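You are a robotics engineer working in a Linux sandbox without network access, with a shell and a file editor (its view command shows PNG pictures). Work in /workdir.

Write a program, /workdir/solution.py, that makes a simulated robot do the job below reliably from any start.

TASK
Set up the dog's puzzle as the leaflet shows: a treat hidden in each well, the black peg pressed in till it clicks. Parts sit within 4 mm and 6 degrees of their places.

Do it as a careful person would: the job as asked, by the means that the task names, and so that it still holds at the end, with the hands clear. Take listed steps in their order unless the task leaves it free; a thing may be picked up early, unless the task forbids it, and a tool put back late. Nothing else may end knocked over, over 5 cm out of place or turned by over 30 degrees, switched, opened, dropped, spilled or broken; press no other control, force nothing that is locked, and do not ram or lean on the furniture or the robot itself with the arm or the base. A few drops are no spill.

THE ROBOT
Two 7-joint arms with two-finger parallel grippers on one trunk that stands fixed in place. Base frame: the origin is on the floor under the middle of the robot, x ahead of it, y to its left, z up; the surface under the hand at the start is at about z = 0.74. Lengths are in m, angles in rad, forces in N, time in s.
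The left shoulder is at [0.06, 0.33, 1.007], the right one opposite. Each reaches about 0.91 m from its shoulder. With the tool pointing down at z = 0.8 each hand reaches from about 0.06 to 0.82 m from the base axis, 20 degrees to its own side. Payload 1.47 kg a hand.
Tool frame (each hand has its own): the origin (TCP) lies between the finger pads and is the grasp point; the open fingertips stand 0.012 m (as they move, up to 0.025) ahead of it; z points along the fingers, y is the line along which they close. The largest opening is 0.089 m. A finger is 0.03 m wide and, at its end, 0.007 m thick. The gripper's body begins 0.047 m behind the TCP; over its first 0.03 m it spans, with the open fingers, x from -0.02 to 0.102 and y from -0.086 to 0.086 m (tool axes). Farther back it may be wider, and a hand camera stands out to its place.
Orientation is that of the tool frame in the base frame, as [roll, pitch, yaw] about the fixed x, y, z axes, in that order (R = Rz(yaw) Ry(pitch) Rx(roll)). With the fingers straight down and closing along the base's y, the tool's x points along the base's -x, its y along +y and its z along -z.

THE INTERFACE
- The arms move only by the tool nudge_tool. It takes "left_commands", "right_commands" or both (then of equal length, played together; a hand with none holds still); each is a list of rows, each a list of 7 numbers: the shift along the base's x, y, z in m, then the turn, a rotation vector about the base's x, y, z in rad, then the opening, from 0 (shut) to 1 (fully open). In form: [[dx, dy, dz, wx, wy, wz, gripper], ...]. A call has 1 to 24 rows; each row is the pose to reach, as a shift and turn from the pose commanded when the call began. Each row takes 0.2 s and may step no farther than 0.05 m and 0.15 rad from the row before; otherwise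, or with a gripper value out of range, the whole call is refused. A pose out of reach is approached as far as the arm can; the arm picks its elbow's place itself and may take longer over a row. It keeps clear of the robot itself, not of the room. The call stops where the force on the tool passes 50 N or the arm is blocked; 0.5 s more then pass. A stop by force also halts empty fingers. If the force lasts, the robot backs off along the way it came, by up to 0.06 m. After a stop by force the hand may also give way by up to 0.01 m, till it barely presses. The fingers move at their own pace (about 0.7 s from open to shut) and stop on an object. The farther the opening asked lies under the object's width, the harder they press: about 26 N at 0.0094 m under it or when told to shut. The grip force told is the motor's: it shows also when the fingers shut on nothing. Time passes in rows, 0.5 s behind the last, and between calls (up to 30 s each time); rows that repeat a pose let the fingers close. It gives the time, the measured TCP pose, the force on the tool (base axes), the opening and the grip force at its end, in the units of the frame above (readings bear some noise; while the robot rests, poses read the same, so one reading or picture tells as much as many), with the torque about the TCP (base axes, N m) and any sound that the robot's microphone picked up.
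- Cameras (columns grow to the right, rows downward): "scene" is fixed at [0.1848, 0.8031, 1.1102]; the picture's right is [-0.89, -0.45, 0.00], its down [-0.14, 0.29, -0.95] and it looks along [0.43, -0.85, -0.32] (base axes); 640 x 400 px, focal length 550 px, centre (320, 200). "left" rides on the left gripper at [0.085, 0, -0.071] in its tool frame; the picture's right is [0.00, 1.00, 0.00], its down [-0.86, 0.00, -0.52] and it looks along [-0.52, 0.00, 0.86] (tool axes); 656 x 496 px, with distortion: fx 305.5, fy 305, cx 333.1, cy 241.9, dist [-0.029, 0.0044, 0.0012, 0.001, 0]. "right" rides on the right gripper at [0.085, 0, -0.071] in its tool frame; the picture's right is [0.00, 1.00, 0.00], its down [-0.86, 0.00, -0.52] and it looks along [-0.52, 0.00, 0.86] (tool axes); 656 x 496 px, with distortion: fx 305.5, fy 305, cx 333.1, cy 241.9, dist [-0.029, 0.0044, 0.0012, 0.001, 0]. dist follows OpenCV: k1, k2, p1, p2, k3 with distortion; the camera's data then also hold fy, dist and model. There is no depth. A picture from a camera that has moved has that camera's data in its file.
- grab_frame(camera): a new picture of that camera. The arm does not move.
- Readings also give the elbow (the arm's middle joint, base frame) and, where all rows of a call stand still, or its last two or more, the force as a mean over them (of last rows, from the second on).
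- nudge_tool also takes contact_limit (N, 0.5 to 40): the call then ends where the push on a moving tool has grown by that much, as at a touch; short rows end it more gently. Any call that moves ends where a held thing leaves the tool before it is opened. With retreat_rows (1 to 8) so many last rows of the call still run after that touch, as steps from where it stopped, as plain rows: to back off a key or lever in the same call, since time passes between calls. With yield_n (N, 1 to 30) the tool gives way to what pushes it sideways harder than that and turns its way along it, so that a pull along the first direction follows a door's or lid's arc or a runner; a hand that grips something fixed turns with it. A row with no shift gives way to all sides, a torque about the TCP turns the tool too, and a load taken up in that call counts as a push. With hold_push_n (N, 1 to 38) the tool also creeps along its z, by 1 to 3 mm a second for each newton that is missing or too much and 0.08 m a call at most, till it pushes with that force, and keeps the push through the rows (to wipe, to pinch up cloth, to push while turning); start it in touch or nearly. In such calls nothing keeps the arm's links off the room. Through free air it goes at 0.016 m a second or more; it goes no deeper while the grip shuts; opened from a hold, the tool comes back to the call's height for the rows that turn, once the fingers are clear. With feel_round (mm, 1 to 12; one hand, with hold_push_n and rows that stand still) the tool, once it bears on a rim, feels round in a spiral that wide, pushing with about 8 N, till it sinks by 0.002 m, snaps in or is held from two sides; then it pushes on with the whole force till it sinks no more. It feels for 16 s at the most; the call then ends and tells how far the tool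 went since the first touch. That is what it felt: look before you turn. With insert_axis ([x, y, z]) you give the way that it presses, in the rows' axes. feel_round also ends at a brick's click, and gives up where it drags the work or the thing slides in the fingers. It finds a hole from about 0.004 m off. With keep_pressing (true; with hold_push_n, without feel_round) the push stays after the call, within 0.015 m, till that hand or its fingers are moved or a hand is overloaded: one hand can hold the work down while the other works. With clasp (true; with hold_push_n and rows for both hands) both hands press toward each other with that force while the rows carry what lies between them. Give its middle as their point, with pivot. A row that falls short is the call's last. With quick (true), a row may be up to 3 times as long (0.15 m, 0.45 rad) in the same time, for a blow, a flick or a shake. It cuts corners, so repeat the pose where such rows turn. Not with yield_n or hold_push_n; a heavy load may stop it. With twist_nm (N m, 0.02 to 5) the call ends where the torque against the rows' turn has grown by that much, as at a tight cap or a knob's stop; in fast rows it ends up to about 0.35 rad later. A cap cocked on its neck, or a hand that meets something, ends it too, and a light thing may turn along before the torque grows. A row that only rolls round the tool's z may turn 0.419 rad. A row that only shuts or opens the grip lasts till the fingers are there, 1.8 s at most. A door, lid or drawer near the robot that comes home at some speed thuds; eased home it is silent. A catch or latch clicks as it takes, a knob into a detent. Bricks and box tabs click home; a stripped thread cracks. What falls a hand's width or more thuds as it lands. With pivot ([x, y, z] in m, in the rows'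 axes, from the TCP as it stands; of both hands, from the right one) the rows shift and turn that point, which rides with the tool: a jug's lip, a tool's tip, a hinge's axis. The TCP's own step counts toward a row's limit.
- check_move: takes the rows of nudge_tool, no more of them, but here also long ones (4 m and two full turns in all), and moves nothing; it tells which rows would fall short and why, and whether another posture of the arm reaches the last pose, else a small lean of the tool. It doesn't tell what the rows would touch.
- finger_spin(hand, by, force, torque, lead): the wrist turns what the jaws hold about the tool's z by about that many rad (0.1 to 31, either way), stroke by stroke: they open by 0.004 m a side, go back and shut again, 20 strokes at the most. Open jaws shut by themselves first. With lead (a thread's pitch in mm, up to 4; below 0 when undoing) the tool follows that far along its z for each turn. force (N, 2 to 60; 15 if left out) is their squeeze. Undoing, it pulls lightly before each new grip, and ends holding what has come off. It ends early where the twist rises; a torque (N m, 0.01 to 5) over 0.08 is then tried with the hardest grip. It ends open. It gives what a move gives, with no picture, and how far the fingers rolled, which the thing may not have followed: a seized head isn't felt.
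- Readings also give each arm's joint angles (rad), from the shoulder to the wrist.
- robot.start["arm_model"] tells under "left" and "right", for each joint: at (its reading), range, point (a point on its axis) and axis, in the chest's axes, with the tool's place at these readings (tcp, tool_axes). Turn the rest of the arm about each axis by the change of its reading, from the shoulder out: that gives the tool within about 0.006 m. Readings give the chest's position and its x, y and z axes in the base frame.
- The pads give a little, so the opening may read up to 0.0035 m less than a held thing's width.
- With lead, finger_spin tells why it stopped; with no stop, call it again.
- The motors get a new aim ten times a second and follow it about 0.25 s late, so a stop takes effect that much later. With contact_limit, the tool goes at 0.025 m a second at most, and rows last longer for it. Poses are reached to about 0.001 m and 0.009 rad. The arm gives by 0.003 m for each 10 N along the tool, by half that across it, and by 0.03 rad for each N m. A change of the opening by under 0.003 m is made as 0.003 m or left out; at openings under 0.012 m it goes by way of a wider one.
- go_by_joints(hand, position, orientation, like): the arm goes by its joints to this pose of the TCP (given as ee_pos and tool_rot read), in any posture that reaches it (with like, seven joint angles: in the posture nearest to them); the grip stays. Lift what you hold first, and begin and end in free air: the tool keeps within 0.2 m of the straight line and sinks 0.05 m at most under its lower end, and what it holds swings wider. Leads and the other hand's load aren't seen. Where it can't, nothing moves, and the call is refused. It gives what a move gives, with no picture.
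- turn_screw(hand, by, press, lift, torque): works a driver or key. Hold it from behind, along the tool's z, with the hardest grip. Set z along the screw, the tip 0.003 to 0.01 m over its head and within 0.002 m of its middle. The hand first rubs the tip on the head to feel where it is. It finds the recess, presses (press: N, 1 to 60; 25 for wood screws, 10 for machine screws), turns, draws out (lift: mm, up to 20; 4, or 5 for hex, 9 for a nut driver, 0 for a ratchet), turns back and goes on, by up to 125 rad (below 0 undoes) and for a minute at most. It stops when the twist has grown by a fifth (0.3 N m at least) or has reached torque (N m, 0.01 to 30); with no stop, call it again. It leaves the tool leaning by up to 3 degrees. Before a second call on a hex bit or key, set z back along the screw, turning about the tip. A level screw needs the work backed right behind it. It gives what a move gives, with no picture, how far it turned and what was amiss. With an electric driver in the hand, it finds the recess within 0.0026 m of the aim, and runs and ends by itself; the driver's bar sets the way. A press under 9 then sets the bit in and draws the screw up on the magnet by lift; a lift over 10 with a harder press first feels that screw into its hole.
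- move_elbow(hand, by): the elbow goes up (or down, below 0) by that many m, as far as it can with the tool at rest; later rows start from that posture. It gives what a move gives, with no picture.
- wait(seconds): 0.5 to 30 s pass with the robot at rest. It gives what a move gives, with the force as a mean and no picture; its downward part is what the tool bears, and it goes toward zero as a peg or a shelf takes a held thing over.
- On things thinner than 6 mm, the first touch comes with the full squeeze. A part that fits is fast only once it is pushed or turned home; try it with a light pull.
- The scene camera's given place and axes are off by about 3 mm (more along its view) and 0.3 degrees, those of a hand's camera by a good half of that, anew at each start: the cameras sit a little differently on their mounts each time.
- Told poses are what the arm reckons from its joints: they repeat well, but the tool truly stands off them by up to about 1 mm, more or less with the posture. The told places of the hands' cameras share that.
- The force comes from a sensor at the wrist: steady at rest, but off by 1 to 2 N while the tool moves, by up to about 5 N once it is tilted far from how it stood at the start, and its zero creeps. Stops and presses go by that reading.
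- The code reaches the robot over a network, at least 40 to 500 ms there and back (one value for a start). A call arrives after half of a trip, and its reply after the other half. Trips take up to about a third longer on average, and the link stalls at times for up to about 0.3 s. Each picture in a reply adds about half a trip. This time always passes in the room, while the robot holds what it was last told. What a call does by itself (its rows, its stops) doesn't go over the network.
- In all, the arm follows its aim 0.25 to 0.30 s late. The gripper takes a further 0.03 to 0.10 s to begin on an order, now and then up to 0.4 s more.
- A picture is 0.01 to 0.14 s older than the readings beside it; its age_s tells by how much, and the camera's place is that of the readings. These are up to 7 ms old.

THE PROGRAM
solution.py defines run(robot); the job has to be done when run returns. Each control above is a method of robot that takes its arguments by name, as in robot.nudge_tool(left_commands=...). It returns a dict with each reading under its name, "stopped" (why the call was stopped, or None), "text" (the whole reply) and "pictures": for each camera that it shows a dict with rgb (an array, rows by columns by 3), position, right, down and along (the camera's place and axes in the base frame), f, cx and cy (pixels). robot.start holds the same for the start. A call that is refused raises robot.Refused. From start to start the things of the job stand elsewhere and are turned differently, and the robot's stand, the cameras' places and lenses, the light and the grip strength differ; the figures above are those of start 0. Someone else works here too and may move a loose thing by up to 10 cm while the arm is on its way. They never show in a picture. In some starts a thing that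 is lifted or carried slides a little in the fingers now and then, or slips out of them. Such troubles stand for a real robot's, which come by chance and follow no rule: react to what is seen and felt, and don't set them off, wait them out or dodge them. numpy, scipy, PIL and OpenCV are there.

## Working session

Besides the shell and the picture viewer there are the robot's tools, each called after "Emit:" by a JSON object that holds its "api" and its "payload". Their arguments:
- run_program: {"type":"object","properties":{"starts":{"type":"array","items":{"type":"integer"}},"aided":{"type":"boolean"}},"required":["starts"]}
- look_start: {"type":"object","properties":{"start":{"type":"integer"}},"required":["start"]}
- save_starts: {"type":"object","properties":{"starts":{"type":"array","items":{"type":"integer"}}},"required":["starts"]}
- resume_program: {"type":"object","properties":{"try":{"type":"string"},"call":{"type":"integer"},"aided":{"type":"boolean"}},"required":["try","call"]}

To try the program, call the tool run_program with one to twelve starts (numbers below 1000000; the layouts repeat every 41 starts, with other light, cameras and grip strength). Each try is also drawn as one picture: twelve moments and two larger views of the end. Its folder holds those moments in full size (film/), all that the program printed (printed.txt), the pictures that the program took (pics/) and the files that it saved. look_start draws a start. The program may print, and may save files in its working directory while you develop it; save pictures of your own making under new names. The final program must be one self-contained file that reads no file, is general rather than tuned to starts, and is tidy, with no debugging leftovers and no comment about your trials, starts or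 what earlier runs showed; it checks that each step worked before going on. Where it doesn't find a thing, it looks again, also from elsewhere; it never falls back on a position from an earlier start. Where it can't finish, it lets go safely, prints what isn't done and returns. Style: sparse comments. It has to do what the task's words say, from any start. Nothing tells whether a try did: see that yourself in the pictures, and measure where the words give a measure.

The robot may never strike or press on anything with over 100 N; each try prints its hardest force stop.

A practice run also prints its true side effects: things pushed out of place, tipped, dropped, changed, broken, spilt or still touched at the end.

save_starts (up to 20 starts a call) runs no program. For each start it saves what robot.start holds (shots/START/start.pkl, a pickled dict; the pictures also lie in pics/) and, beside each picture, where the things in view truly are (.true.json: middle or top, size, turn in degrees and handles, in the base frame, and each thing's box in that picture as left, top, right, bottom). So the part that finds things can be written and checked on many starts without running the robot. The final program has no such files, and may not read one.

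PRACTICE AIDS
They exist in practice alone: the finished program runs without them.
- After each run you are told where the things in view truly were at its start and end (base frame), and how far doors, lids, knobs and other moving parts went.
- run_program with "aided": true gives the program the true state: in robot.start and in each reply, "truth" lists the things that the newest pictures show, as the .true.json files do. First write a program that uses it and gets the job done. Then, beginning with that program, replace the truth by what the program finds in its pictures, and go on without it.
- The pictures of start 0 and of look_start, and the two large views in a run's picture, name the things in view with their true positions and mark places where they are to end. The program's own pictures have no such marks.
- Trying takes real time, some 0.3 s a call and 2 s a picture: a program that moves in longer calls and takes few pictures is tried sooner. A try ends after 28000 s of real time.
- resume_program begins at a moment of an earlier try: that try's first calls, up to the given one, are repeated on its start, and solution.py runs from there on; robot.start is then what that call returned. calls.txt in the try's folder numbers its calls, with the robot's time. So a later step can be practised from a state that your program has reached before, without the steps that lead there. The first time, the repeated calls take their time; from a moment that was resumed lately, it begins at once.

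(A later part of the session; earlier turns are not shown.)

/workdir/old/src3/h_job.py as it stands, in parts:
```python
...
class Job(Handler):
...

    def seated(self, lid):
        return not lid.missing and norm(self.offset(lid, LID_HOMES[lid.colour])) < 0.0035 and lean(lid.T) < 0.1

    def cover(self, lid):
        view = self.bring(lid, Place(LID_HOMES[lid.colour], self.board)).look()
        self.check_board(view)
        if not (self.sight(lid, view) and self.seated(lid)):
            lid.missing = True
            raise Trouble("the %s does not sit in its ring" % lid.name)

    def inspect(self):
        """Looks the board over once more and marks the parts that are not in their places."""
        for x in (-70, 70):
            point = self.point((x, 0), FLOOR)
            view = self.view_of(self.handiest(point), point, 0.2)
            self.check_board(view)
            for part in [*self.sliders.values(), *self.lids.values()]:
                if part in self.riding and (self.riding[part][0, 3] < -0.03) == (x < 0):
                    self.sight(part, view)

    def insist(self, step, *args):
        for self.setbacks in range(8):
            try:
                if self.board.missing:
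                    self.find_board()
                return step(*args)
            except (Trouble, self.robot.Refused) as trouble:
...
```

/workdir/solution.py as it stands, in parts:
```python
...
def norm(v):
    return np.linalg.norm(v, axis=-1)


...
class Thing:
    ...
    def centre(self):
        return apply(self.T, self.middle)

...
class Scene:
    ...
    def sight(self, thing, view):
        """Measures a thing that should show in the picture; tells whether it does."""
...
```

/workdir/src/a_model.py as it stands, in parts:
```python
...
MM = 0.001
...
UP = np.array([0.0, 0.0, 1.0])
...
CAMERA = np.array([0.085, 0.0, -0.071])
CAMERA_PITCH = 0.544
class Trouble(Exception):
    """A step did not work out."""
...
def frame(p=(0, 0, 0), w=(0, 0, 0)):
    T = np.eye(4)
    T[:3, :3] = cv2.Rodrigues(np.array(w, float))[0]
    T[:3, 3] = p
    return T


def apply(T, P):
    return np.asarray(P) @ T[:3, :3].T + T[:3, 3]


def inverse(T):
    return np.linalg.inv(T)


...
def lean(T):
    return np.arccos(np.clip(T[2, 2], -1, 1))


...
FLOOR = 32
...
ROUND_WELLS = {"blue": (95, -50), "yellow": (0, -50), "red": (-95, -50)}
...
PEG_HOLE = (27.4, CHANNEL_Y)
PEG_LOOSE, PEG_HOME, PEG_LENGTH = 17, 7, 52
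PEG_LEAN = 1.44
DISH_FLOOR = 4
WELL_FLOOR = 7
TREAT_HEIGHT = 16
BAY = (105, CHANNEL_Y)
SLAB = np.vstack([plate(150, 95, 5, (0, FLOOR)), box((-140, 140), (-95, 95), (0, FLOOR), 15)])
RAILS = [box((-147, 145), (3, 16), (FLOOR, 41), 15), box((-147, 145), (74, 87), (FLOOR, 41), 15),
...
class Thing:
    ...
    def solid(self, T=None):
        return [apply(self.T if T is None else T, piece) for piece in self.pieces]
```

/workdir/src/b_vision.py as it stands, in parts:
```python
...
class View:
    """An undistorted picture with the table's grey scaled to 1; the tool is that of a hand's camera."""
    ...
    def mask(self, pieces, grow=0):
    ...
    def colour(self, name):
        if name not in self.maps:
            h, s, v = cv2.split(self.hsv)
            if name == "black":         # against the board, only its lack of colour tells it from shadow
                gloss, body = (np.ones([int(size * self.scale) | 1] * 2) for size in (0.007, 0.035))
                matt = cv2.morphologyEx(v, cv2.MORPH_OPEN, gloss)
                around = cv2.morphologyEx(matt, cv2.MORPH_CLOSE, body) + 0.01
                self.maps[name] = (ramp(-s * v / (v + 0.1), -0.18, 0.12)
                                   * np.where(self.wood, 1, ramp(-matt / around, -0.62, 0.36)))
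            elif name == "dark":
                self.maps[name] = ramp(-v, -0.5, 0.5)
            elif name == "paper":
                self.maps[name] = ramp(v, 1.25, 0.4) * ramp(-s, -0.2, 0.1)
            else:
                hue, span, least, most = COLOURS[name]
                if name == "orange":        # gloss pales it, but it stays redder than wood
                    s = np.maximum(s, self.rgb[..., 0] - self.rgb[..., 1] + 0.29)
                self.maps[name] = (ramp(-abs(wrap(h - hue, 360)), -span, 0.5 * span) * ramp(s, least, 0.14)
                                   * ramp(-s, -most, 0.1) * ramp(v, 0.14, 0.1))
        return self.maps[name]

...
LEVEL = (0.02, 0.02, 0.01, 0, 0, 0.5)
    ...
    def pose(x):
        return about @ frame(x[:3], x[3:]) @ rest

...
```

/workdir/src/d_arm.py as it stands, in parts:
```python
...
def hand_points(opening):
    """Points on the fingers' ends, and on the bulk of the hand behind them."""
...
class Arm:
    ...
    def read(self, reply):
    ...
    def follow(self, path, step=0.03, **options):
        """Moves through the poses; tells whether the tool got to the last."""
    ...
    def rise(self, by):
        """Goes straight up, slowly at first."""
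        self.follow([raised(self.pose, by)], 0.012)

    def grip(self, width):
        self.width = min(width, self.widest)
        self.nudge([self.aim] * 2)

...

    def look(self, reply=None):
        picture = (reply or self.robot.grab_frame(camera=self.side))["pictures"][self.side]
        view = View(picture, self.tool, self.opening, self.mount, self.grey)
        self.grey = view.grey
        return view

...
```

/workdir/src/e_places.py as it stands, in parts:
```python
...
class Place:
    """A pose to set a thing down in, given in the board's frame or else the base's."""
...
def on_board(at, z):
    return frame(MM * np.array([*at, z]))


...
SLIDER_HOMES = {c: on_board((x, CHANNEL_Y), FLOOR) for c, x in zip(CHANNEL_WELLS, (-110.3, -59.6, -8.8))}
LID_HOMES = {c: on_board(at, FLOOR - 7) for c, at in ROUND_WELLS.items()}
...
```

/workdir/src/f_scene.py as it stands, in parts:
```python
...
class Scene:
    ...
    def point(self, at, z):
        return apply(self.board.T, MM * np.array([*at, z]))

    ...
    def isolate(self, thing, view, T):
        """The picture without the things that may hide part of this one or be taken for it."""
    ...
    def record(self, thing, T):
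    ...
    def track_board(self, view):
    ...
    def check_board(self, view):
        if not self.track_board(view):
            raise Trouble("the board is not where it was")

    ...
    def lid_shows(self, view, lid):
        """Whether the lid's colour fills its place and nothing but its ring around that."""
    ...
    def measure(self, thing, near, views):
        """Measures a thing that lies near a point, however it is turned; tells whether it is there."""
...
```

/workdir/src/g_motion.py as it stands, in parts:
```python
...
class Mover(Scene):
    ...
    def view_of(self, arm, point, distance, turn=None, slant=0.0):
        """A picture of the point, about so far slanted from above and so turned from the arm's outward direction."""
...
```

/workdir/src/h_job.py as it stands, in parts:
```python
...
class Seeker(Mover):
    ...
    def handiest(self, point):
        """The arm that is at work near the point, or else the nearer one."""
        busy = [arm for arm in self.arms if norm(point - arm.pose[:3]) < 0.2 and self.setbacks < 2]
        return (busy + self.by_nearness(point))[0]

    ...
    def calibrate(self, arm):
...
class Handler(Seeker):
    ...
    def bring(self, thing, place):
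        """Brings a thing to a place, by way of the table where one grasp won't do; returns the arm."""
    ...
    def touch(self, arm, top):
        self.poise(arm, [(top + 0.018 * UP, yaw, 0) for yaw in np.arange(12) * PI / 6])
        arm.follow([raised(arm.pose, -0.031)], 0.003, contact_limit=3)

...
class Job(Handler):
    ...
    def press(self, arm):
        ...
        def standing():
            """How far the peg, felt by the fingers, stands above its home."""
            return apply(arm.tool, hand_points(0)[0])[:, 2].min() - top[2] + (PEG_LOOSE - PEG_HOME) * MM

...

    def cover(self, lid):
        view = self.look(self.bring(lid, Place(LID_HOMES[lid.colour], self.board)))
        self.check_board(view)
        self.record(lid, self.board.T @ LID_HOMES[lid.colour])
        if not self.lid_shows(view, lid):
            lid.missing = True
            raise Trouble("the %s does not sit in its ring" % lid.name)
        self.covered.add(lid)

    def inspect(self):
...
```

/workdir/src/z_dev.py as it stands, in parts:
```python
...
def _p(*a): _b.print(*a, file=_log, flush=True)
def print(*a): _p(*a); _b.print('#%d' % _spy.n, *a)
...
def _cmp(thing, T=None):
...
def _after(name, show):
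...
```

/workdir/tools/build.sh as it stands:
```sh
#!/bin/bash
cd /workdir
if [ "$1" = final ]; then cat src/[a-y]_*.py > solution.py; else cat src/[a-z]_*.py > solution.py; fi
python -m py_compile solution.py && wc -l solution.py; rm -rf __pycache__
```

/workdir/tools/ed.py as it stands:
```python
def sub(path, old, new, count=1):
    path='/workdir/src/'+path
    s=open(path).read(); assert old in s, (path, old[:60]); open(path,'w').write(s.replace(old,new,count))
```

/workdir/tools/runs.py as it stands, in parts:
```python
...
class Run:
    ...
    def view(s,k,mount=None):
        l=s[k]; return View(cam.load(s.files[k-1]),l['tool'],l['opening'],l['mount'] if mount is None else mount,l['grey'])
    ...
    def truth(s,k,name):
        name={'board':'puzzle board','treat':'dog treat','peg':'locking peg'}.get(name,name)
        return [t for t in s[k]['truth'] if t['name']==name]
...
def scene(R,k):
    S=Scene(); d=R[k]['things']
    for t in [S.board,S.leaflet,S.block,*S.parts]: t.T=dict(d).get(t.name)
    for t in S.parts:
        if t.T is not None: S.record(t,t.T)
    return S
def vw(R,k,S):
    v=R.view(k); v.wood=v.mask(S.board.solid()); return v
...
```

```bash
cd /workdir/tools; cat vis.py cam.py; ls ../runs/033_start35/pics/*.png | head -16 | xargs -n1 basename | tr '\n' ' '; cat > t51.py <<'E'
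from vis import *
import json
D='/workdir/runs/033_start35/pics/'
def load(f):
    p=json.load(open(D+f+'.json')); p['rgb']=cv2.imread(D+f+'.png')[...,::-1].copy(); return p
C=frame(CAMERA); c,s=np.cos(CAMERA_PITCH),np.sin(CAMERA_PITCH); C[:3,:3]=np.array([[0,1,0],[-c,0,-s],[-s,0,c]]).T
def mk(f,mount=(0,)*6,grey=None,op=0.0888):
    p=load(f); T=frame(p['position']); T[:3,:3]=np.array([p['right'],p['down'],p['along']]).T
    return View(p,T@inverse(C),op,mount,grey)
names=sorted(os.path.basename(f)[:-4] for f in glob.glob(D+'*_left.png'))
g=mk('000_left').grey
S=Scene(); S.board.T=frame((0.483,-0.038,0.74),UP*np.radians(167))
mount,match=calibrate(S.board,[mk(n,grey=g) for n in names[1:6][-4:]]); print(names[1:6],mount*1000,match)
for c in S.sliders: S.record(S.sliders[c],S.board.T@SLIDER_HOMES[c])
S.record(S.peg,S.board.T@on_board(PEG_HOLE,PEG_HOME))
for c in S.lids: S.record(S.lids[c],S.board.T@LID_HOMES[c])
S.track_board(mk('348_left',mount,g)); lid=S.lids['yellow']
for n in '342 344 346 348 351 353 355'.split():
    v=mk(n+'_left',mount,g); print(n,[S.lid_shows(v,l) for l in S.lids.values()])
import vis
bf=vis.best_fit
def spy(*a):
    r=bf(*a); print('   fit %.2f'%r[0],'lean %.0f'%np.degrees(lean(r[1])),((inverse(S.board.T@LID_HOMES['yellow'])@r[1])[:3,3]*1000).round(1)); return r
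Scene.measure.__globals__['best_fit']=spy
for tri in ('351 353 355','371 373 375','390 392 394'):
    vs=[mk(n+'_left',mount,g) for n in tri.split()]
    lid.T=None; S.riding.pop(lid,None)
    print(tri,S.measure(lid,S.point(ROUND_WELLS['yellow'],FLOOR)+0.012*UP,vs))
    H=S.board.T@LID_HOMES['yellow']; spy(lid,[H],[S.isolate(lid,v,H) for v in vs],LEVEL,(16,12,8,5,3,3))
E
python t51.py
```

```text
import sys,json,glob,os
sys.path.insert(0,'/workdir/tools')
import cam
exec(compile(''.join(open(f).read() for f in sorted(glob.glob('/workdir/src/[a-y]_*.py'))),'/workdir/solution.py','exec'))
NOM=np.eye(4); NOM[:3,:3]=np.array([[0,1,0],[-.856,0,-.517],[-.517,0,.856]]).T; NOM[:3,3]=[0.0847,0,-0.0702]
def view(path,opening=.0888,grey=None,mount=np.zeros(6)):
    p=cam.load(path); T=frame(p['position']); T[:3,:3]=np.array([p['right'],p['down'],p['along']]).T
    return View(p,T@inverse(NOM),opening,mount,grey)
def draw(v,items=(),crop=None,size=400,hand=True):
    im=np.clip(v.rgb[:,:,::-1]*125,0,255).astype(np.uint8); M=np.array([[1.,0,0],[0,1,0]])
    if crop is not None:
        c,h=crop; s=size/(2*h); M=np.array([[s,0,size/2-s*c[0]],[0,s,size/2-s*c[1]]]); im=cv2.warpAffine(im,M,(size,size),flags=cv2.INTER_CUBIC)
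    im=np.ascontiguousarray(im)
    if hand:
        for k in cv2.findContours(v.hidden.astype(np.uint8),cv2.RETR_LIST,1)[0]: cv2.polylines(im,[(k[:,0]*M[0,0]+M[:,2]).astype(np.int32)],True,(0,160,255),1)
    for th,T in items:
        for c,sd,ps in th.outlines:
            P,n=v.outline([apply(T,p) for p in ps],.0007)
            for u in v.project(P)*M[0,0]+M[:,2]:
                if 0<=u[0]<im.shape[1]-1 and 0<=u[1]<im.shape[0]-1: im[int(u[1]+.5),int(u[0]+.5)]=(255,255,255)
    return im
def sheet(ims,cols,name='a'):
    ims=list(ims); ims+=[ims[0]*0]*(-len(ims)%cols)
    cv2.imwrite(f'/workdir/view/{name}.png',np.vstack([np.hstack(ims[i:i+cols]) for i in range(0,len(ims),cols)]))
np.set_printoptions(precision=2,suppress=True,linewidth=200)
import numpy as np, cv2, json
def load(path):
    d=json.load(open(path+'.json')); d['rgb']=cv2.imread(path+'.png')[:,:,::-1].copy()
    for k in ('position','right','down','along'): d[k]=np.array(d[k])
    return d
def proj(p,P):
    P=np.asarray(P,float)
    Q=(P-p['position'])@np.array([p['right'],p['down'],p['along']]).T
    x,y=Q[...,0]/Q[...,2],Q[...,1]/Q[...,2]
    k1,k2,p1,p2,k3=p.get('dist',[0]*5)
    r=x*x+y*y; g=1+r*(k1+r*(k2+r*k3))
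    return np.stack([(x*g+2*p1*x*y+p2*(r+2*x*x))*p['f']+p['cx'],(y*g+p1*(r+2*y*y)+2*p2*x*y)*p.get('fy',p['f'])+p['cy']],-1)
def ray(p,uv):
    K=np.array([[p['f'],0,p['cx']],[0,p.get('fy',p['f']),p['cy']],[0,0,1]])
    n=cv2.undistortPoints(np.asarray(uv,float).reshape(-1,1,2),K,np.array(p.get('dist',[0]*5),float)).reshape(-1,2)
    return n[:,:1]*p['right']+n[:,1:]*p['down']+p['along']
def tri(obs):
    A=np.zeros((3,3));b=np.zeros(3)
    for p,uv in obs:
        d=ray(p,[uv])[0];d/=np.linalg.norm(d);M=np.eye(3)-np.outer(d,d);A+=M;b+=M@p['position']
    X=np.linalg.solve(A,b)
    return X,[np.round(proj(p,X)-uv,1) for p,uv in obs]
def rect(p,c,yaw,z,hx,hy,res,grid=0.01):
    xs=np.arange(-hx,hx,res); ys=np.arange(hy,-hy,-res)
    X,Y=np.meshgrid(xs,ys); cs,sn=np.cos(yaw),np.sin(yaw)
    P=np.stack([c[0]+cs*X-sn*Y,c[1]+sn*X+cs*Y,0*X+z],-1)
    uv=proj(p,P).astype(np.float32)
    im=cv2.remap(p['rgb'][:,:,::-1],uv[...,0],uv[...,1],cv2.INTER_CUBIC)
    if grid:
        o=im.copy()
        for k in range(-30,31):
            u=int(round((k*grid+hx)/res)); v=int(round((hy-k*grid)/res))
            col=(255,255,0) if k%5==0 else (255,255,255)
            cv2.line(o,(u,0),(u,5000),col,1); cv2.line(o,(0,v),(5000,v),col,1)
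        im=cv2.addWeighted(im,.75,o,.25,0)
    return im
000_left.png 000_right.png 000_scene.png 009_right.png 012_right.png 015_right.png 017_right.png 020_right.png 025_left.png 028_left.png 030_left.png 033_left.png 036_left.png 039_left.png 047_left.png 055_left.png ['025_left', '028_left', '030_left', '033_left', '036_left'] [-0.64 -0.37 -6.88 -0.28  4.03 -2.66] 0.7561643835616438
342 [np.True_, np.True_, np.False_]
344 [np.True_, np.False_, np.True_]
346 [np.True_, np.True_, np.True_]
348 [np.True_, np.True_, np.True_]
351 [np.True_, np.True_, np.True_]
353 [np.True_, np.True_, np.True_]
355 [np.True_, np.True_, np.True_]
   fit 0.66 lean 0 [ 0.8 -0.4  4. ]
   fit 0.85 lean 175 [ 0.2 -0.  23.8]
351 353 355 True
   fit 0.65 lean 0 [ 0.8 -0.4  4. ]
   fit 0.61 lean 0 [ 0.4 -1.3  3.7]
   fit 0.81 lean 179 [ 0.2 -1.  23.2]
371 373 375 True
   fit 0.61 lean 0 [ 0.4 -1.3  3.7]
   fit 0.43 lean 0 [-0.8 -1.1  2.6]
   fit 0.81 lean 179 [-0.5 -0.3 23.4]
390 392 394 True
   fit 0.44 lean 0 [-0.8 -1.1  2.7]
```

```bash
cd /workdir; cat > tools/contact.py <<'E'
import cv2,glob,numpy as np,os,sys
run,a,b=sys.argv[1],int(sys.argv[2]),int(sys.argv[3]); name=sys.argv[4] if len(sys.argv)>4 else 'a'
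fs=sorted(glob.glob(f'/workdir/runs/{run}/pics/*.png'),key=lambda f:int(os.path.basename(f).split('_')[0]))[3:]
print(len(fs)); ims=[]
for f in fs[a:b]:
    im=cv2.resize(cv2.imread(f),(240,182),interpolation=cv2.INTER_AREA)
    cv2.putText(im,os.path.basename(f)[:5],(5,20),0,0.6,(0,255,255),2); ims.append(im)
ims+=[ims[0]*0]*(-len(ims)%7)
cv2.imwrite(f'/workdir/view/{name}.png',np.vstack([np.hstack(ims[i:i+7]) for i in range(0,len(ims),7)]))
E
python tools/contact.py 033_start34 17 80 a; python tools/contact.py 033_start35 9 58 b
```

```text
71
97
```

View /workdir/view/a.png

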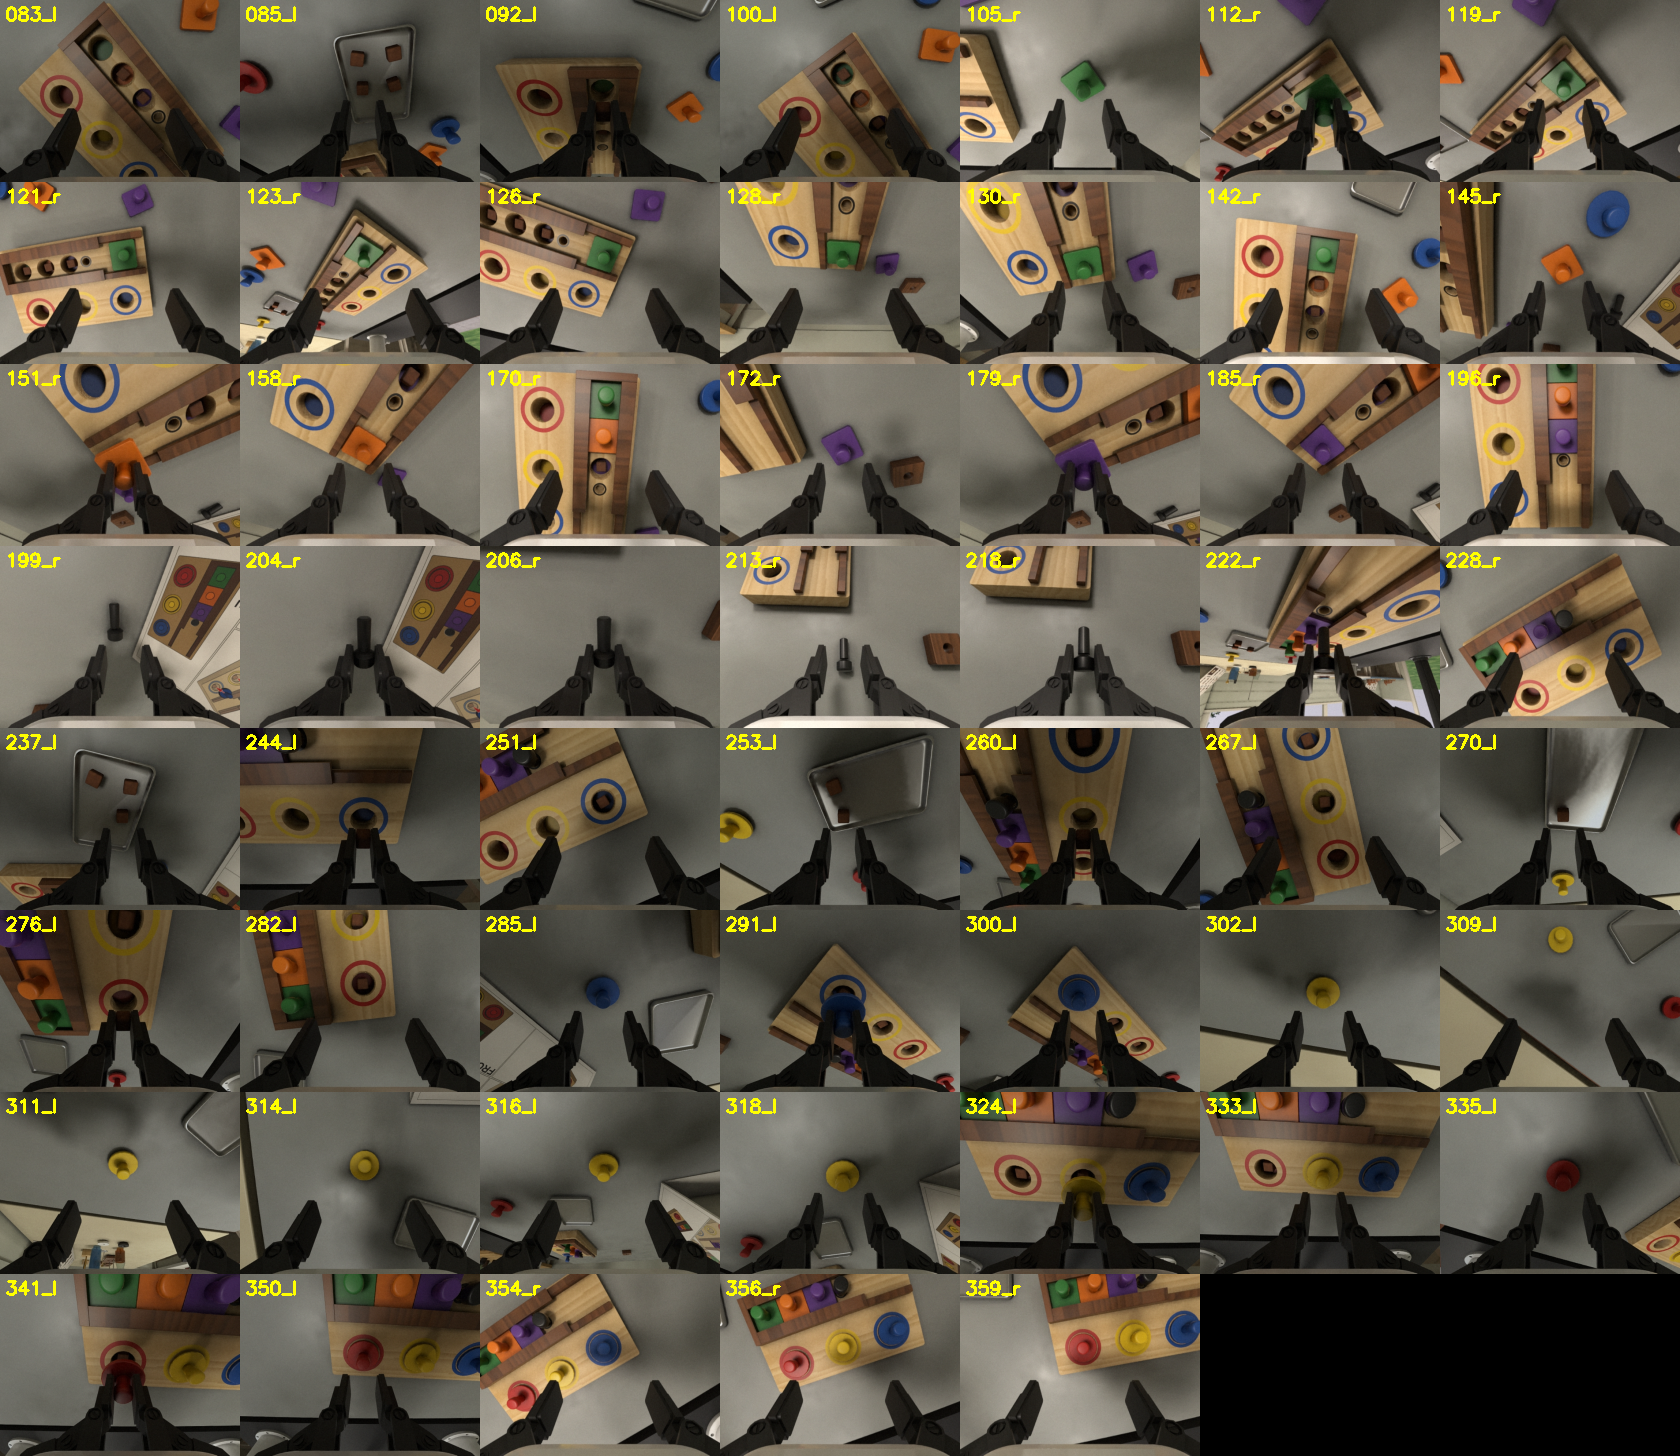

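View /workdir/view/b.png

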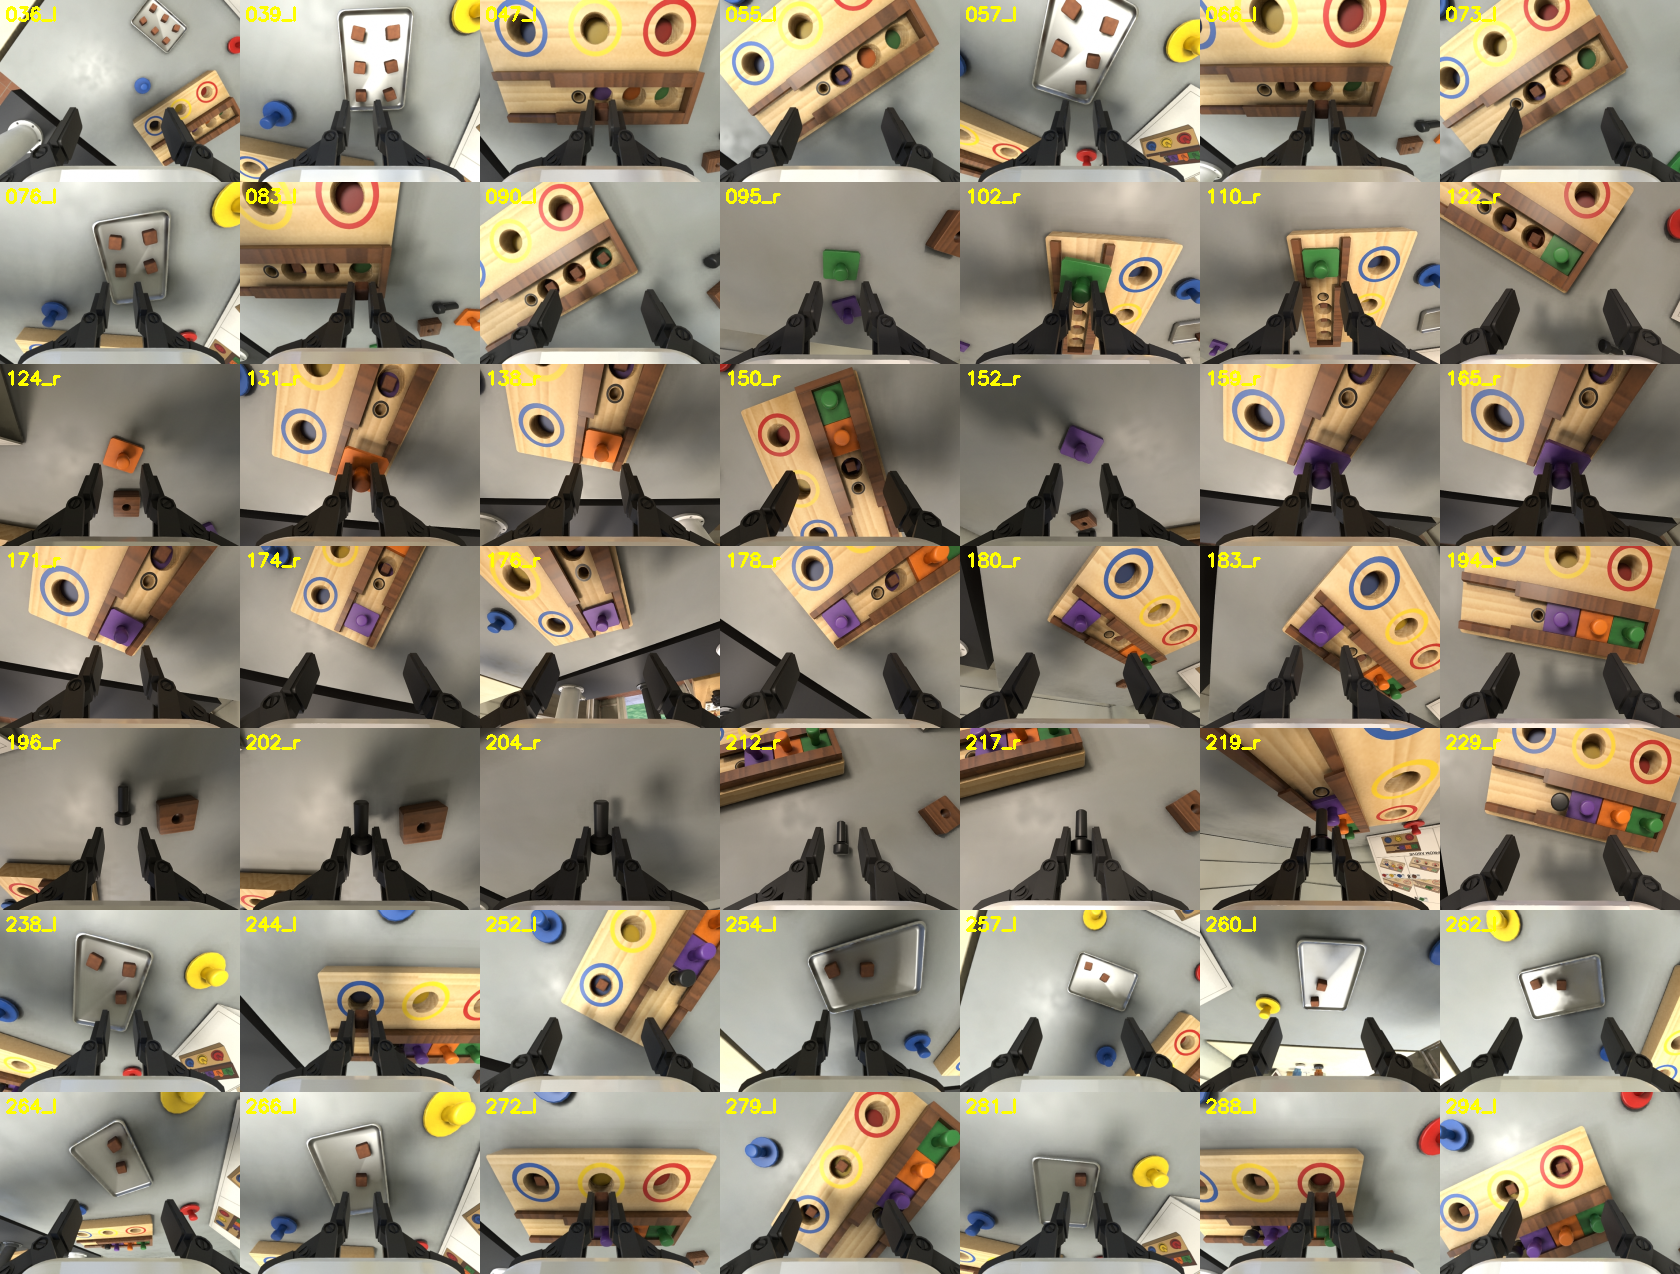

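```bash
cd /workdir; cp -r src old/src10; cp solution.py old/final_033.py; cd tools; cat ed.py; ls ../src; cat > t52.py <<'E'
from runs import *
import vis
bf=vis.best_fit; last=[0]
def spy(*a):
    r=bf(*a); last[0]=r[0]; return r
Scene.measure.__globals__['best_fit']=spy
out={}
for d in sorted(glob.glob('/workdir/runs/03[12]_*')):
    R=Run(os.path.basename(d)); n=0
    for k in range(1,len(R.L)+1):
        if R[k]['chain'].startswith('cover'):
            S=scene(R,k); v=vw(R,k,S)
            lid=min(S.lids.values(),key=lambda l:norm(l.centre[:2]-v.tool[:2,3]))
            S.record(lid,S.board.T@LID_HOMES[lid.colour]); T=lid.T
            ok=S.sight(lid,v); out.setdefault(lid.colour,[]).append(round(last[0],2))
for c in out: print(c,sorted(out[c]))
E
python t52.py
```

```text
def sub(path, old, new, count=1):
    path='/workdir/src/'+path
    s=open(path).read(); assert old in s, (path, old[:60]); open(path,'w').write(s.replace(old,new,count))
a_model.py
b_vision.py
c_search.py
d_arm.py
e_places.py
f_scene.py
g_motion.py
h_job.py
z_dev.py
blue [np.float64(0.78), np.float64(0.88), np.float64(0.89), np.float64(0.89), np.float64(0.92), np.float64(0.92), np.float64(0.93), np.float64(0.93), np.float64(0.93), np.float64(0.93), np.float64(0.94), np.float64(0.94), np.float64(0.95), np.float64(0.95), np.float64(0.95), np.float64(0.96), np.float64(0.96), np.float64(0.96), np.float64(0.96), np.float64(0.96), np.float64(0.98), np.float64(0.98), np.float64(0.99), np.float64(0.99)]
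yellow [0.0, 0.0, 0.0, np.float64(0.28), np.float64(0.35), np.float64(0.5), np.float64(0.54), np.float64(0.57), np.float64(0.6), np.float64(0.64), np.float64(0.68), np.float64(0.7), np.float64(0.7), np.float64(0.7), np.float64(0.7), np.float64(0.71), np.float64(0.71), np.float64(0.74), np.float64(0.78), np.float64(0.79), np.float64(0.85), np.float64(0.87), np.float64(0.87), np.float64(0.95)]
red [np.float64(0.78), np.float64(0.87), np.float64(0.89), np.float64(0.89), np.float64(0.9), np.float64(0.92), np.float64(0.92), np.float64(0.93), np.float64(0.93), np.float64(0.94), np.float64(0.94), np.float64(0.94), np.float64(0.94), np.float64(0.95), np.float64(0.95), np.float64(0.95), np.float64(0.96), np.float64(0.97), np.float64(0.97), np.float64(0.98), np.float64(0.99), np.float64(0.99), np.float64(0.99), np.float64(0.99)]
```

```bash
cd /workdir/tools; cat > t53.py <<'E'
from runs import *
import sys
res={}
for d in sorted(glob.glob('/workdir/runs/0[23][129]_*')):
    if not os.path.exists(d+'/looks.pkl'): continue
    R=Run(os.path.basename(d))
    for k in range(10,len(R.L)+1):
        if k>len(R.files): break
        p=cv2.imread(R.files[k-1]+'.png')
        hsv=cv2.cvtColor(p.astype(np.float32)/255,cv2.COLOR_BGR2HSV)
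        if ((p[...,2]>252)&(hsv[...,1]>.4)).sum()<300: continue
        S=scene(R,k); v=R.view(k)
        for t in S.parts:
            if t.T is None or t.colour not in('yellow','orange','red') or R[k]['load']==t.name: continue
            u=R.truth(k,t.name)
            if not u or norm(t.centre-u[0]['centre'])>.003: continue
            m=v.mask(t.solid())&~S.isolate(t,v,t.T).hidden
            m=cv2.erode(m.astype(np.uint8),np.ones((5,5)))>0
            if m.sum()>400: res.setdefault(t.colour,[]).append((round(float(v.colour(t.colour)[m].mean()),2),d[-12:],k,np.percentile(v.hsv[m][:,0],[10,50,90]).round().tolist(),np.percentile(v.hsv[m][:,1],[10,50]).round(2).tolist()))
for c in res:
    print(c,len(res[c])); [print('  ',x) for x in sorted(res[c])[:8]]
E
time python t53.py
```

```text
red 54
   (0.75, '/021_start44', 69, [0.0, 358.0, 360.0], [0.35, 0.44])
   (0.93, '031_start224', 52, [1.0, 2.0, 3.0], [0.41, 0.52])
   (0.94, '029_start104', 88, [0.0, 3.0, 360.0], [0.41, 0.52])
   (0.94, '032_start214', 57, [0.0, 5.0, 360.0], [0.6, 0.66])
   (0.96, '/022_start51', 55, [2.0, 351.0, 358.0], [0.55, 0.64])
   (0.96, '/022_start51', 76, [2.0, 3.0, 5.0], [0.73, 0.8])
   (0.96, '031_start222', 32, [1.0, 3.0, 360.0], [0.5, 0.61])
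   (0.96, '032_start224', 57, [2.0, 355.0, 358.0], [0.55, 0.62])
orange 157
   (0.7, '/021_start44', 14, [19.0, 22.0, 25.0], [0.3, 0.73])
   (0.73, '032_start205', 28, [19.0, 23.0, 25.0], [0.32, 0.77])
   (0.73, '032_start208', 14, [21.0, 23.0, 24.0], [0.31, 0.75])
   (0.76, '032_start215', 54, [16.0, 21.0, 23.0], [0.55, 0.83])
   (0.81, '032_start215', 55, [18.0, 20.0, 24.0], [0.6, 0.73])
   (0.81, '032_start224', 41, [11.0, 17.0, 21.0], [0.43, 0.59])
   (0.82, '032_start224', 36, [16.0, 19.0, 22.0], [0.43, 0.59])
   (0.83, '031_start224', 36, [16.0, 20.0, 22.0], [0.43, 0.62])
yellow 79
   (0.08, '032_start224', 41, [28.0, 30.0, 45.0], [0.08, 0.09])
   (0.67, '032_start215', 55, [42.0, 45.0, 49.0], [0.4, 0.52])
   (0.71, '/021_start44', 70, [43.0, 48.0, 56.0], [0.41, 0.5])
   (0.73, '031_start217', 36, [43.0, 44.0, 47.0], [0.35, 0.63])
   (0.74, '032_start215', 58, [43.0, 46.0, 51.0], [0.39, 0.54])
   (0.77, '032_start224', 61, [44.0, 50.0, 61.0], [0.48, 0.61])
   (0.8, '032_start209', 44, [43.0, 47.0, 57.0], [0.47, 0.63])
   (0.8, '032_start215', 54, [42.0, 44.0, 52.0], [0.43, 0.58])
real	1m4.528s
user	1m2.013s
sys	0m3.997s
```

```bash
cd /workdir/tools; grep -n "def touch\|def press\|def cover\|def look\|def colour" ../src/*.py; python - <<'E'
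from ed import sub
sub('b_vision.py','''                    s = np.maximum(s, self.rgb[..., 0] - self.rgb[..., 1] + 0.29)
''','''                    s = np.maximum(s, self.rgb[..., 0] - self.rgb[..., 1] + 0.29)
                if name == "yellow":        # glare turns it lemon
                    h = np.where(h < 66, np.minimum(h, hue), h)
''')
sub('d_arm.py','''    def look(self, reply=None):
''','''    def tip_height(self):
        return apply(self.tool, hand_points(0)[0])[:, 2].min()

    def look(self, reply=None):
''')
sub('h_job.py','''apply(arm.tool, hand_points(0)[0])[:, 2].min() - top[2] + (PEG_LOOSE''','''arm.tip_height() - top[2] + (PEG_LOOSE''')
sub('h_job.py','''    def cover(self, lid):
        view = self.look(self.bring(lid, Place(LID_HOMES[lid.colour], self.board)))
        self.check_board(view)
        self.record(lid, self.board.T @ LID_HOMES[lid.colour])
        if not self.lid_shows(view, lid):
            lid.missing = True
            raise Trouble("the %s does not sit in its ring" % lid.name)
        self.covered.add(lid)
''','''    def seated(self, lid):
        """Whether a lid that is in doubt sits in its well, by a look from aside and by the height of its knob."""
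        top = self.point(ROUND_WELLS[lid.colour], LID_TOP)
        if lid.T is not None and norm(lid.centre[:2] - top[:2]) > 0.05:
            return False
        arm = self.handiest(top)
        view = self.view_of(arm, top, 0.17, slant=0.4)
        self.check_board(view)
        if not self.lid_shows(view, lid):
            return False
        self.record(lid, self.board.T @ LID_HOMES[lid.colour])
        self.touch(arm, self.point(ROUND_WELLS[lid.colour], LID_TOP))
        lid.missing = abs(arm.tip_height() - top[2]) > 0.002
        arm.rise(0.06)
        return not lid.missing

    def cover(self, lid):
        if not (lid.missing and self.seated(lid)):
            view = self.look(self.bring(lid, Place(LID_HOMES[lid.colour], self.board)))
            self.check_board(view)
            self.record(lid, self.board.T @ LID_HOMES[lid.colour])
            if not self.lid_shows(view, lid):
                lid.missing = True
                raise Trouble("the %s does not show in its ring" % lid.name)
        self.covered.add(lid)
''')
sub('a_model.py','''PEG_LEAN = 1.44
''','''PEG_LEAN = 1.44
LID_TOP = 64
''')
E
python t51.py 2>&1 | head -9; sed -n 120,200p ../src/z_dev.py; grep -h "touch<press" ../runs/03[12]_*/log.txt | cut -c1-170 | head -50
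```

```text
../src/b_vision.py:74:    def colour(self, name):
../src/d_arm.py:211:    def look(self, reply=None):
../src/f_scene.py:44:    def look(self, arm):
../src/f_scene.py:56:    def lookalikes(self, thing):
../src/h_job.py:17:    def lookouts(self, first=()):
../src/h_job.py:277:    def touch(self, arm, top):
../src/h_job.py:417:    def press(self, arm):
../src/h_job.py:442:    def cover(self, lid):
['025_left', '028_left', '030_left', '033_left', '036_left'] [-0.62 -0.36 -6.89 -0.26  3.98 -2.66] 0.8452054794520548
342 [np.True_, np.True_, np.False_]
344 [np.True_, np.True_, np.True_]
346 [np.True_, np.True_, np.True_]
348 [np.True_, np.True_, np.True_]
351 [np.True_, np.True_, np.True_]
353 [np.True_, np.True_, np.True_]
355 [np.True_, np.True_, np.True_]
   fit 0.66 lean 0 [ 0.8 -0.4  4. ]
    def _si(s, robot):
        _p('keys', list(robot.start), list(robot.start.get('pictures', {})))
        robot.start = dict(robot.start)
        robot.start['pictures'] = {c: robot.r.grab_frame(camera=c)['pictures'][c] for c in ('left', 'right', 'scene')}
        _init(s, robot)
        for a in s.arms: a.grey = None
    def _sv(s):
        _survey(s)
        s.filled |= set(CHANNEL_WELLS)
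        s.record(s.sliders['green'], s.board.T @ SLIDER_HOMES['green'])
        s.sliders['orange'].T = frame((.572, -.297, .74)); s.sliders['orange'].missing = True
    _undone = Job.undone
    Job.undone = lambda s: [st for st in _undone(s) if 'slider' in st[0]]
    Job.inspect = lambda s: None
    Arm.__init__, Seeker.__init__, Job.survey = _ai, _si, _sv
#172 t335 r touch<press {'contact_limit': 3} [ 502.7 -138.8  840. ] F [0.0, -0.1, 0.4] op 0.0/22 {'stopped': 'stopped in row 7 (right hand): the force on the tool changed
#180 t387 r touch<press {'contact_limit': 3} [ 649.7 -134.   840. ] F [-0.4, 0.0, 0.7] op 0.0/23 {'stopped': 'stopped in row 7 (right hand): the force on the tool changed
#195 t364 r touch<press {'contact_limit': 3} [ 613.8 -200.9  839.4] F [-0.3, -0.4, 0.6] op 0.0/19 {'stopped': 'stopped in row 7 (right hand): the force on the tool change
#187 t379 r touch<press {'contact_limit': 3} [615.3  65.6 839.6] F [-0.5, -0.3, 0.4] op 0.0/23 {'stopped': 'stopped in row 7 (right hand): the force on the tool changed b
#176 t335 r touch<press {'contact_limit': 3} [ 515.3 -129.3  840. ] F [0.0, -0.2, 0.1] op 0.0/23 {'stopped': 'stopped in row 7 (right hand): the force on the tool changed
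#186 t374 r touch<press {'contact_limit': 3} [ 516.7 -134.1  840.1] F [0.5, -0.4, 1.0] op 0.0/19 {'stopped': 'stopped in row 6 (right hand): the force on the tool changed
#174 t343 r touch<press {'contact_limit': 3} [582.4  33.  838.9] F [0.0, -0.6, 0.5] op 0.0/22 {'stopped': 'stopped in row 7 (right hand): the force on the tool changed by
#176 t360 r touch<press {'contact_limit': 3} [625.   34.2 840.3] F [0.2, 0.7, 0.6] op 0.0/23 {'stopped': 'stopped in row 6 (right hand): the force on the tool changed by 
#171 t344 r touch<press {'contact_limit': 3} [554.7 -49.  839.9] F [0.7, 0.3, -0.3] op 0.0/20 {'stopped': 'stopped in row 6 (right hand): the force on the tool changed by
#218 t427 r touch<press {'contact_limit': 3} [635.6 -85.8 840.1] F [-0.1, 0.5, 0.3] op 0.0/22 {'stopped': 'stopped in row 7 (right hand): the force on the tool changed by
#179 t339 r touch<press {'contact_limit': 3} [535.9 -75.9 839.5] F [0.1, 0.6, 0.9] op 0.0/19 {'stopped': 'stopped in row 6 (right hand): the force on the tool changed by 
#167 t313 l touch<press {'contact_limit': 3} [525.5 -88.6 840.1] F [0.6, 0.7, 0.8] op 0.0/20 {'stopped': 'stopped in row 6 (left hand): the force on the tool changed by a
#187 t382 r touch<press {'contact_limit': 3} [501.8 -45.3 841. ] F [-0.1, 0.2, 0.6] op 0.0/23 {'stopped': 'stopped in row 6 (right hand): the force on the tool changed by
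#175 t366 r touch<press {'contact_limit': 3} [499.7  10.8 840.5] F [-0.2, 0.2, 0.6] op 0.0/20 {'stopped': 'stopped in row 6 (right hand): the force on the tool changed by
#168 t333 r touch<press {'contact_limit': 3} [ 597.1 -112.4  839.7] F [0.1, -0.9, -0.6] op 0.0/22 {'stopped': 'stopped in row 7 (right hand): the force on the tool change
#182 t344 r touch<press {'contact_limit': 3} [ 581.3 -105.5  839.3] F [-0.2, 0.1, 0.5] op 0.0/21 {'stopped': 'stopped in row 7 (right hand): the force on the tool changed
#182 t369 r touch<press {'contact_limit': 3} [ 627.2 -131.7  840.2] F [-0.4, 0.2, 0.5] op 0.0/21 {'stopped': 'stopped in row 7 (right hand): the force on the tool changed
#169 t357 r touch<press {'contact_limit': 3} [ 498.9 -167.4  841.8] F [0.4, -0.2, 1.3] op 0.0/23 {'stopped': 'stopped in row 6 (right hand): the force on the tool changed
#182 t356 r touch<press {'contact_limit': 3} [572.5 -37.6 839.8] F [0.1, 0.2, 0.9] op 0.0/20 {'stopped': 'stopped in row 6 (right hand): the force on the tool changed by 
#186 t442 r touch<press {'contact_limit': 3} [620.5 -62.  839.3] F [-0.7, 0.1, -0.1] op 0.0/19 {'stopped': 'stopped in row 7 (right hand): the force on the tool changed b
#174 t339 r touch<press {'contact_limit': 3} [539.4  -1.  840.4] F [-0.4, -0.5, 0.3] op 0.0/18 {'stopped': 'stopped in row 7 (right hand): the force on the tool changed b
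#181 t372 r touch<press {'contact_limit': 3} [594.3 -83.3 840.7] F [0.0, 1.0, 0.9] op 0.0/23 {'stopped': 'stopped in row 6 (right hand): the force on the tool changed by 
#172 t369 r touch<press {'contact_limit': 3} [ 480.9 -118.7  840. ] F [0.2, -0.7, 0.9] op 0.0/18 {'stopped': 'stopped in row 7 (right hand): the force on the tool changed
#185 t376 r touch<press {'contact_limit': 3} [624.   35.4 839.7] F [0.2, 0.5, 0.6] op 0.0/22 {'stopped': 'stopped in row 7 (right hand): the force on the tool changed by 
```

```bash
cd /workdir/tools; python - <<'E'
from ed import sub
s=open('/workdir/src/h_job.py').read()
a=s.index('    def seated('); b=s.index('    def cover(')
s=s[:a]+'''    def seated(self, lid):
        """Whether a lid that is in doubt sits in its well, by a look from aside and by the height of its knob."""
        point = self.point(ROUND_WELLS[lid.colour], FLOOR)
        if lid.T is not None and norm(lid.centre[:2] - point[:2]) > 0.05:
            return False
        arm = self.handiest(point)
        view = self.view_of(arm, point, 0.2, slant=0.4)
        self.check_board(view)
        if not self.lid_shows(view, lid):
            return False
        self.record(lid, self.board.T @ LID_HOMES[lid.colour])
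        top = apply(lid.T, LID_HEIGHT * MM * UP)
        self.touch(arm, top)
        lid.missing = abs(arm.tip_height() - top[2]) > 0.002
        arm.rise(0.06)
        return not lid.missing

'''+s[b:]
open('/workdir/src/h_job.py','w').write(s)
sub('a_model.py','LID_TOP = 64\n','')
sub('a_model.py','TREAT_HEIGHT = 16\n','TREAT_HEIGHT = 16\nLID_HEIGHT = 39\n')
open('/workdir/src/z_dev.py','a').write('''
_LIDTEST = True
_touch = Job.touch
def _t(J, arm, top):
    _touch(J, arm, top); _p('    TOUCH %.1f tilt %.2f' % ((arm.tip_height() - top[2]) * 1000, arm.pose[4]))
Job.touch = _t
_after('seated', lambda J, r, lid: '%s %s' % (r, _cmp(lid)))
if _LIDTEST:
    _hover, _dropped = Job.hover, set()
    def _h(J, arm, places):
        r = _hover(J, arm, places); lid = arm.load
        if lid.kind == 'lid' and lid not in _dropped and r[0].board:
            _dropped.add(lid); off = _spy.rng.choice([0, 1.5, 3, 5, 8]) * MM; a = _spy.rng.uniform(0, 6.28); h = _spy.rng.uniform(0.01, 0.03)
            print('DEV lid drop', lid.name, off, round(h, 3))
            arm.follow([r[1] + (off * np.cos(a), off * np.sin(a), h, 0, 0, 0)], 0.01)
            w = arm.width; arm.grip(0.04); arm.rise(0.04); arm.grip(w)
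        return r
    Job.hover = _h
    _undone = Job.undone
    Job.undone = lambda s: [st for st in _undone(s) if 'lid' in st[0]]
''')
E
./build.sh
```

```text
2001 solution.py
```

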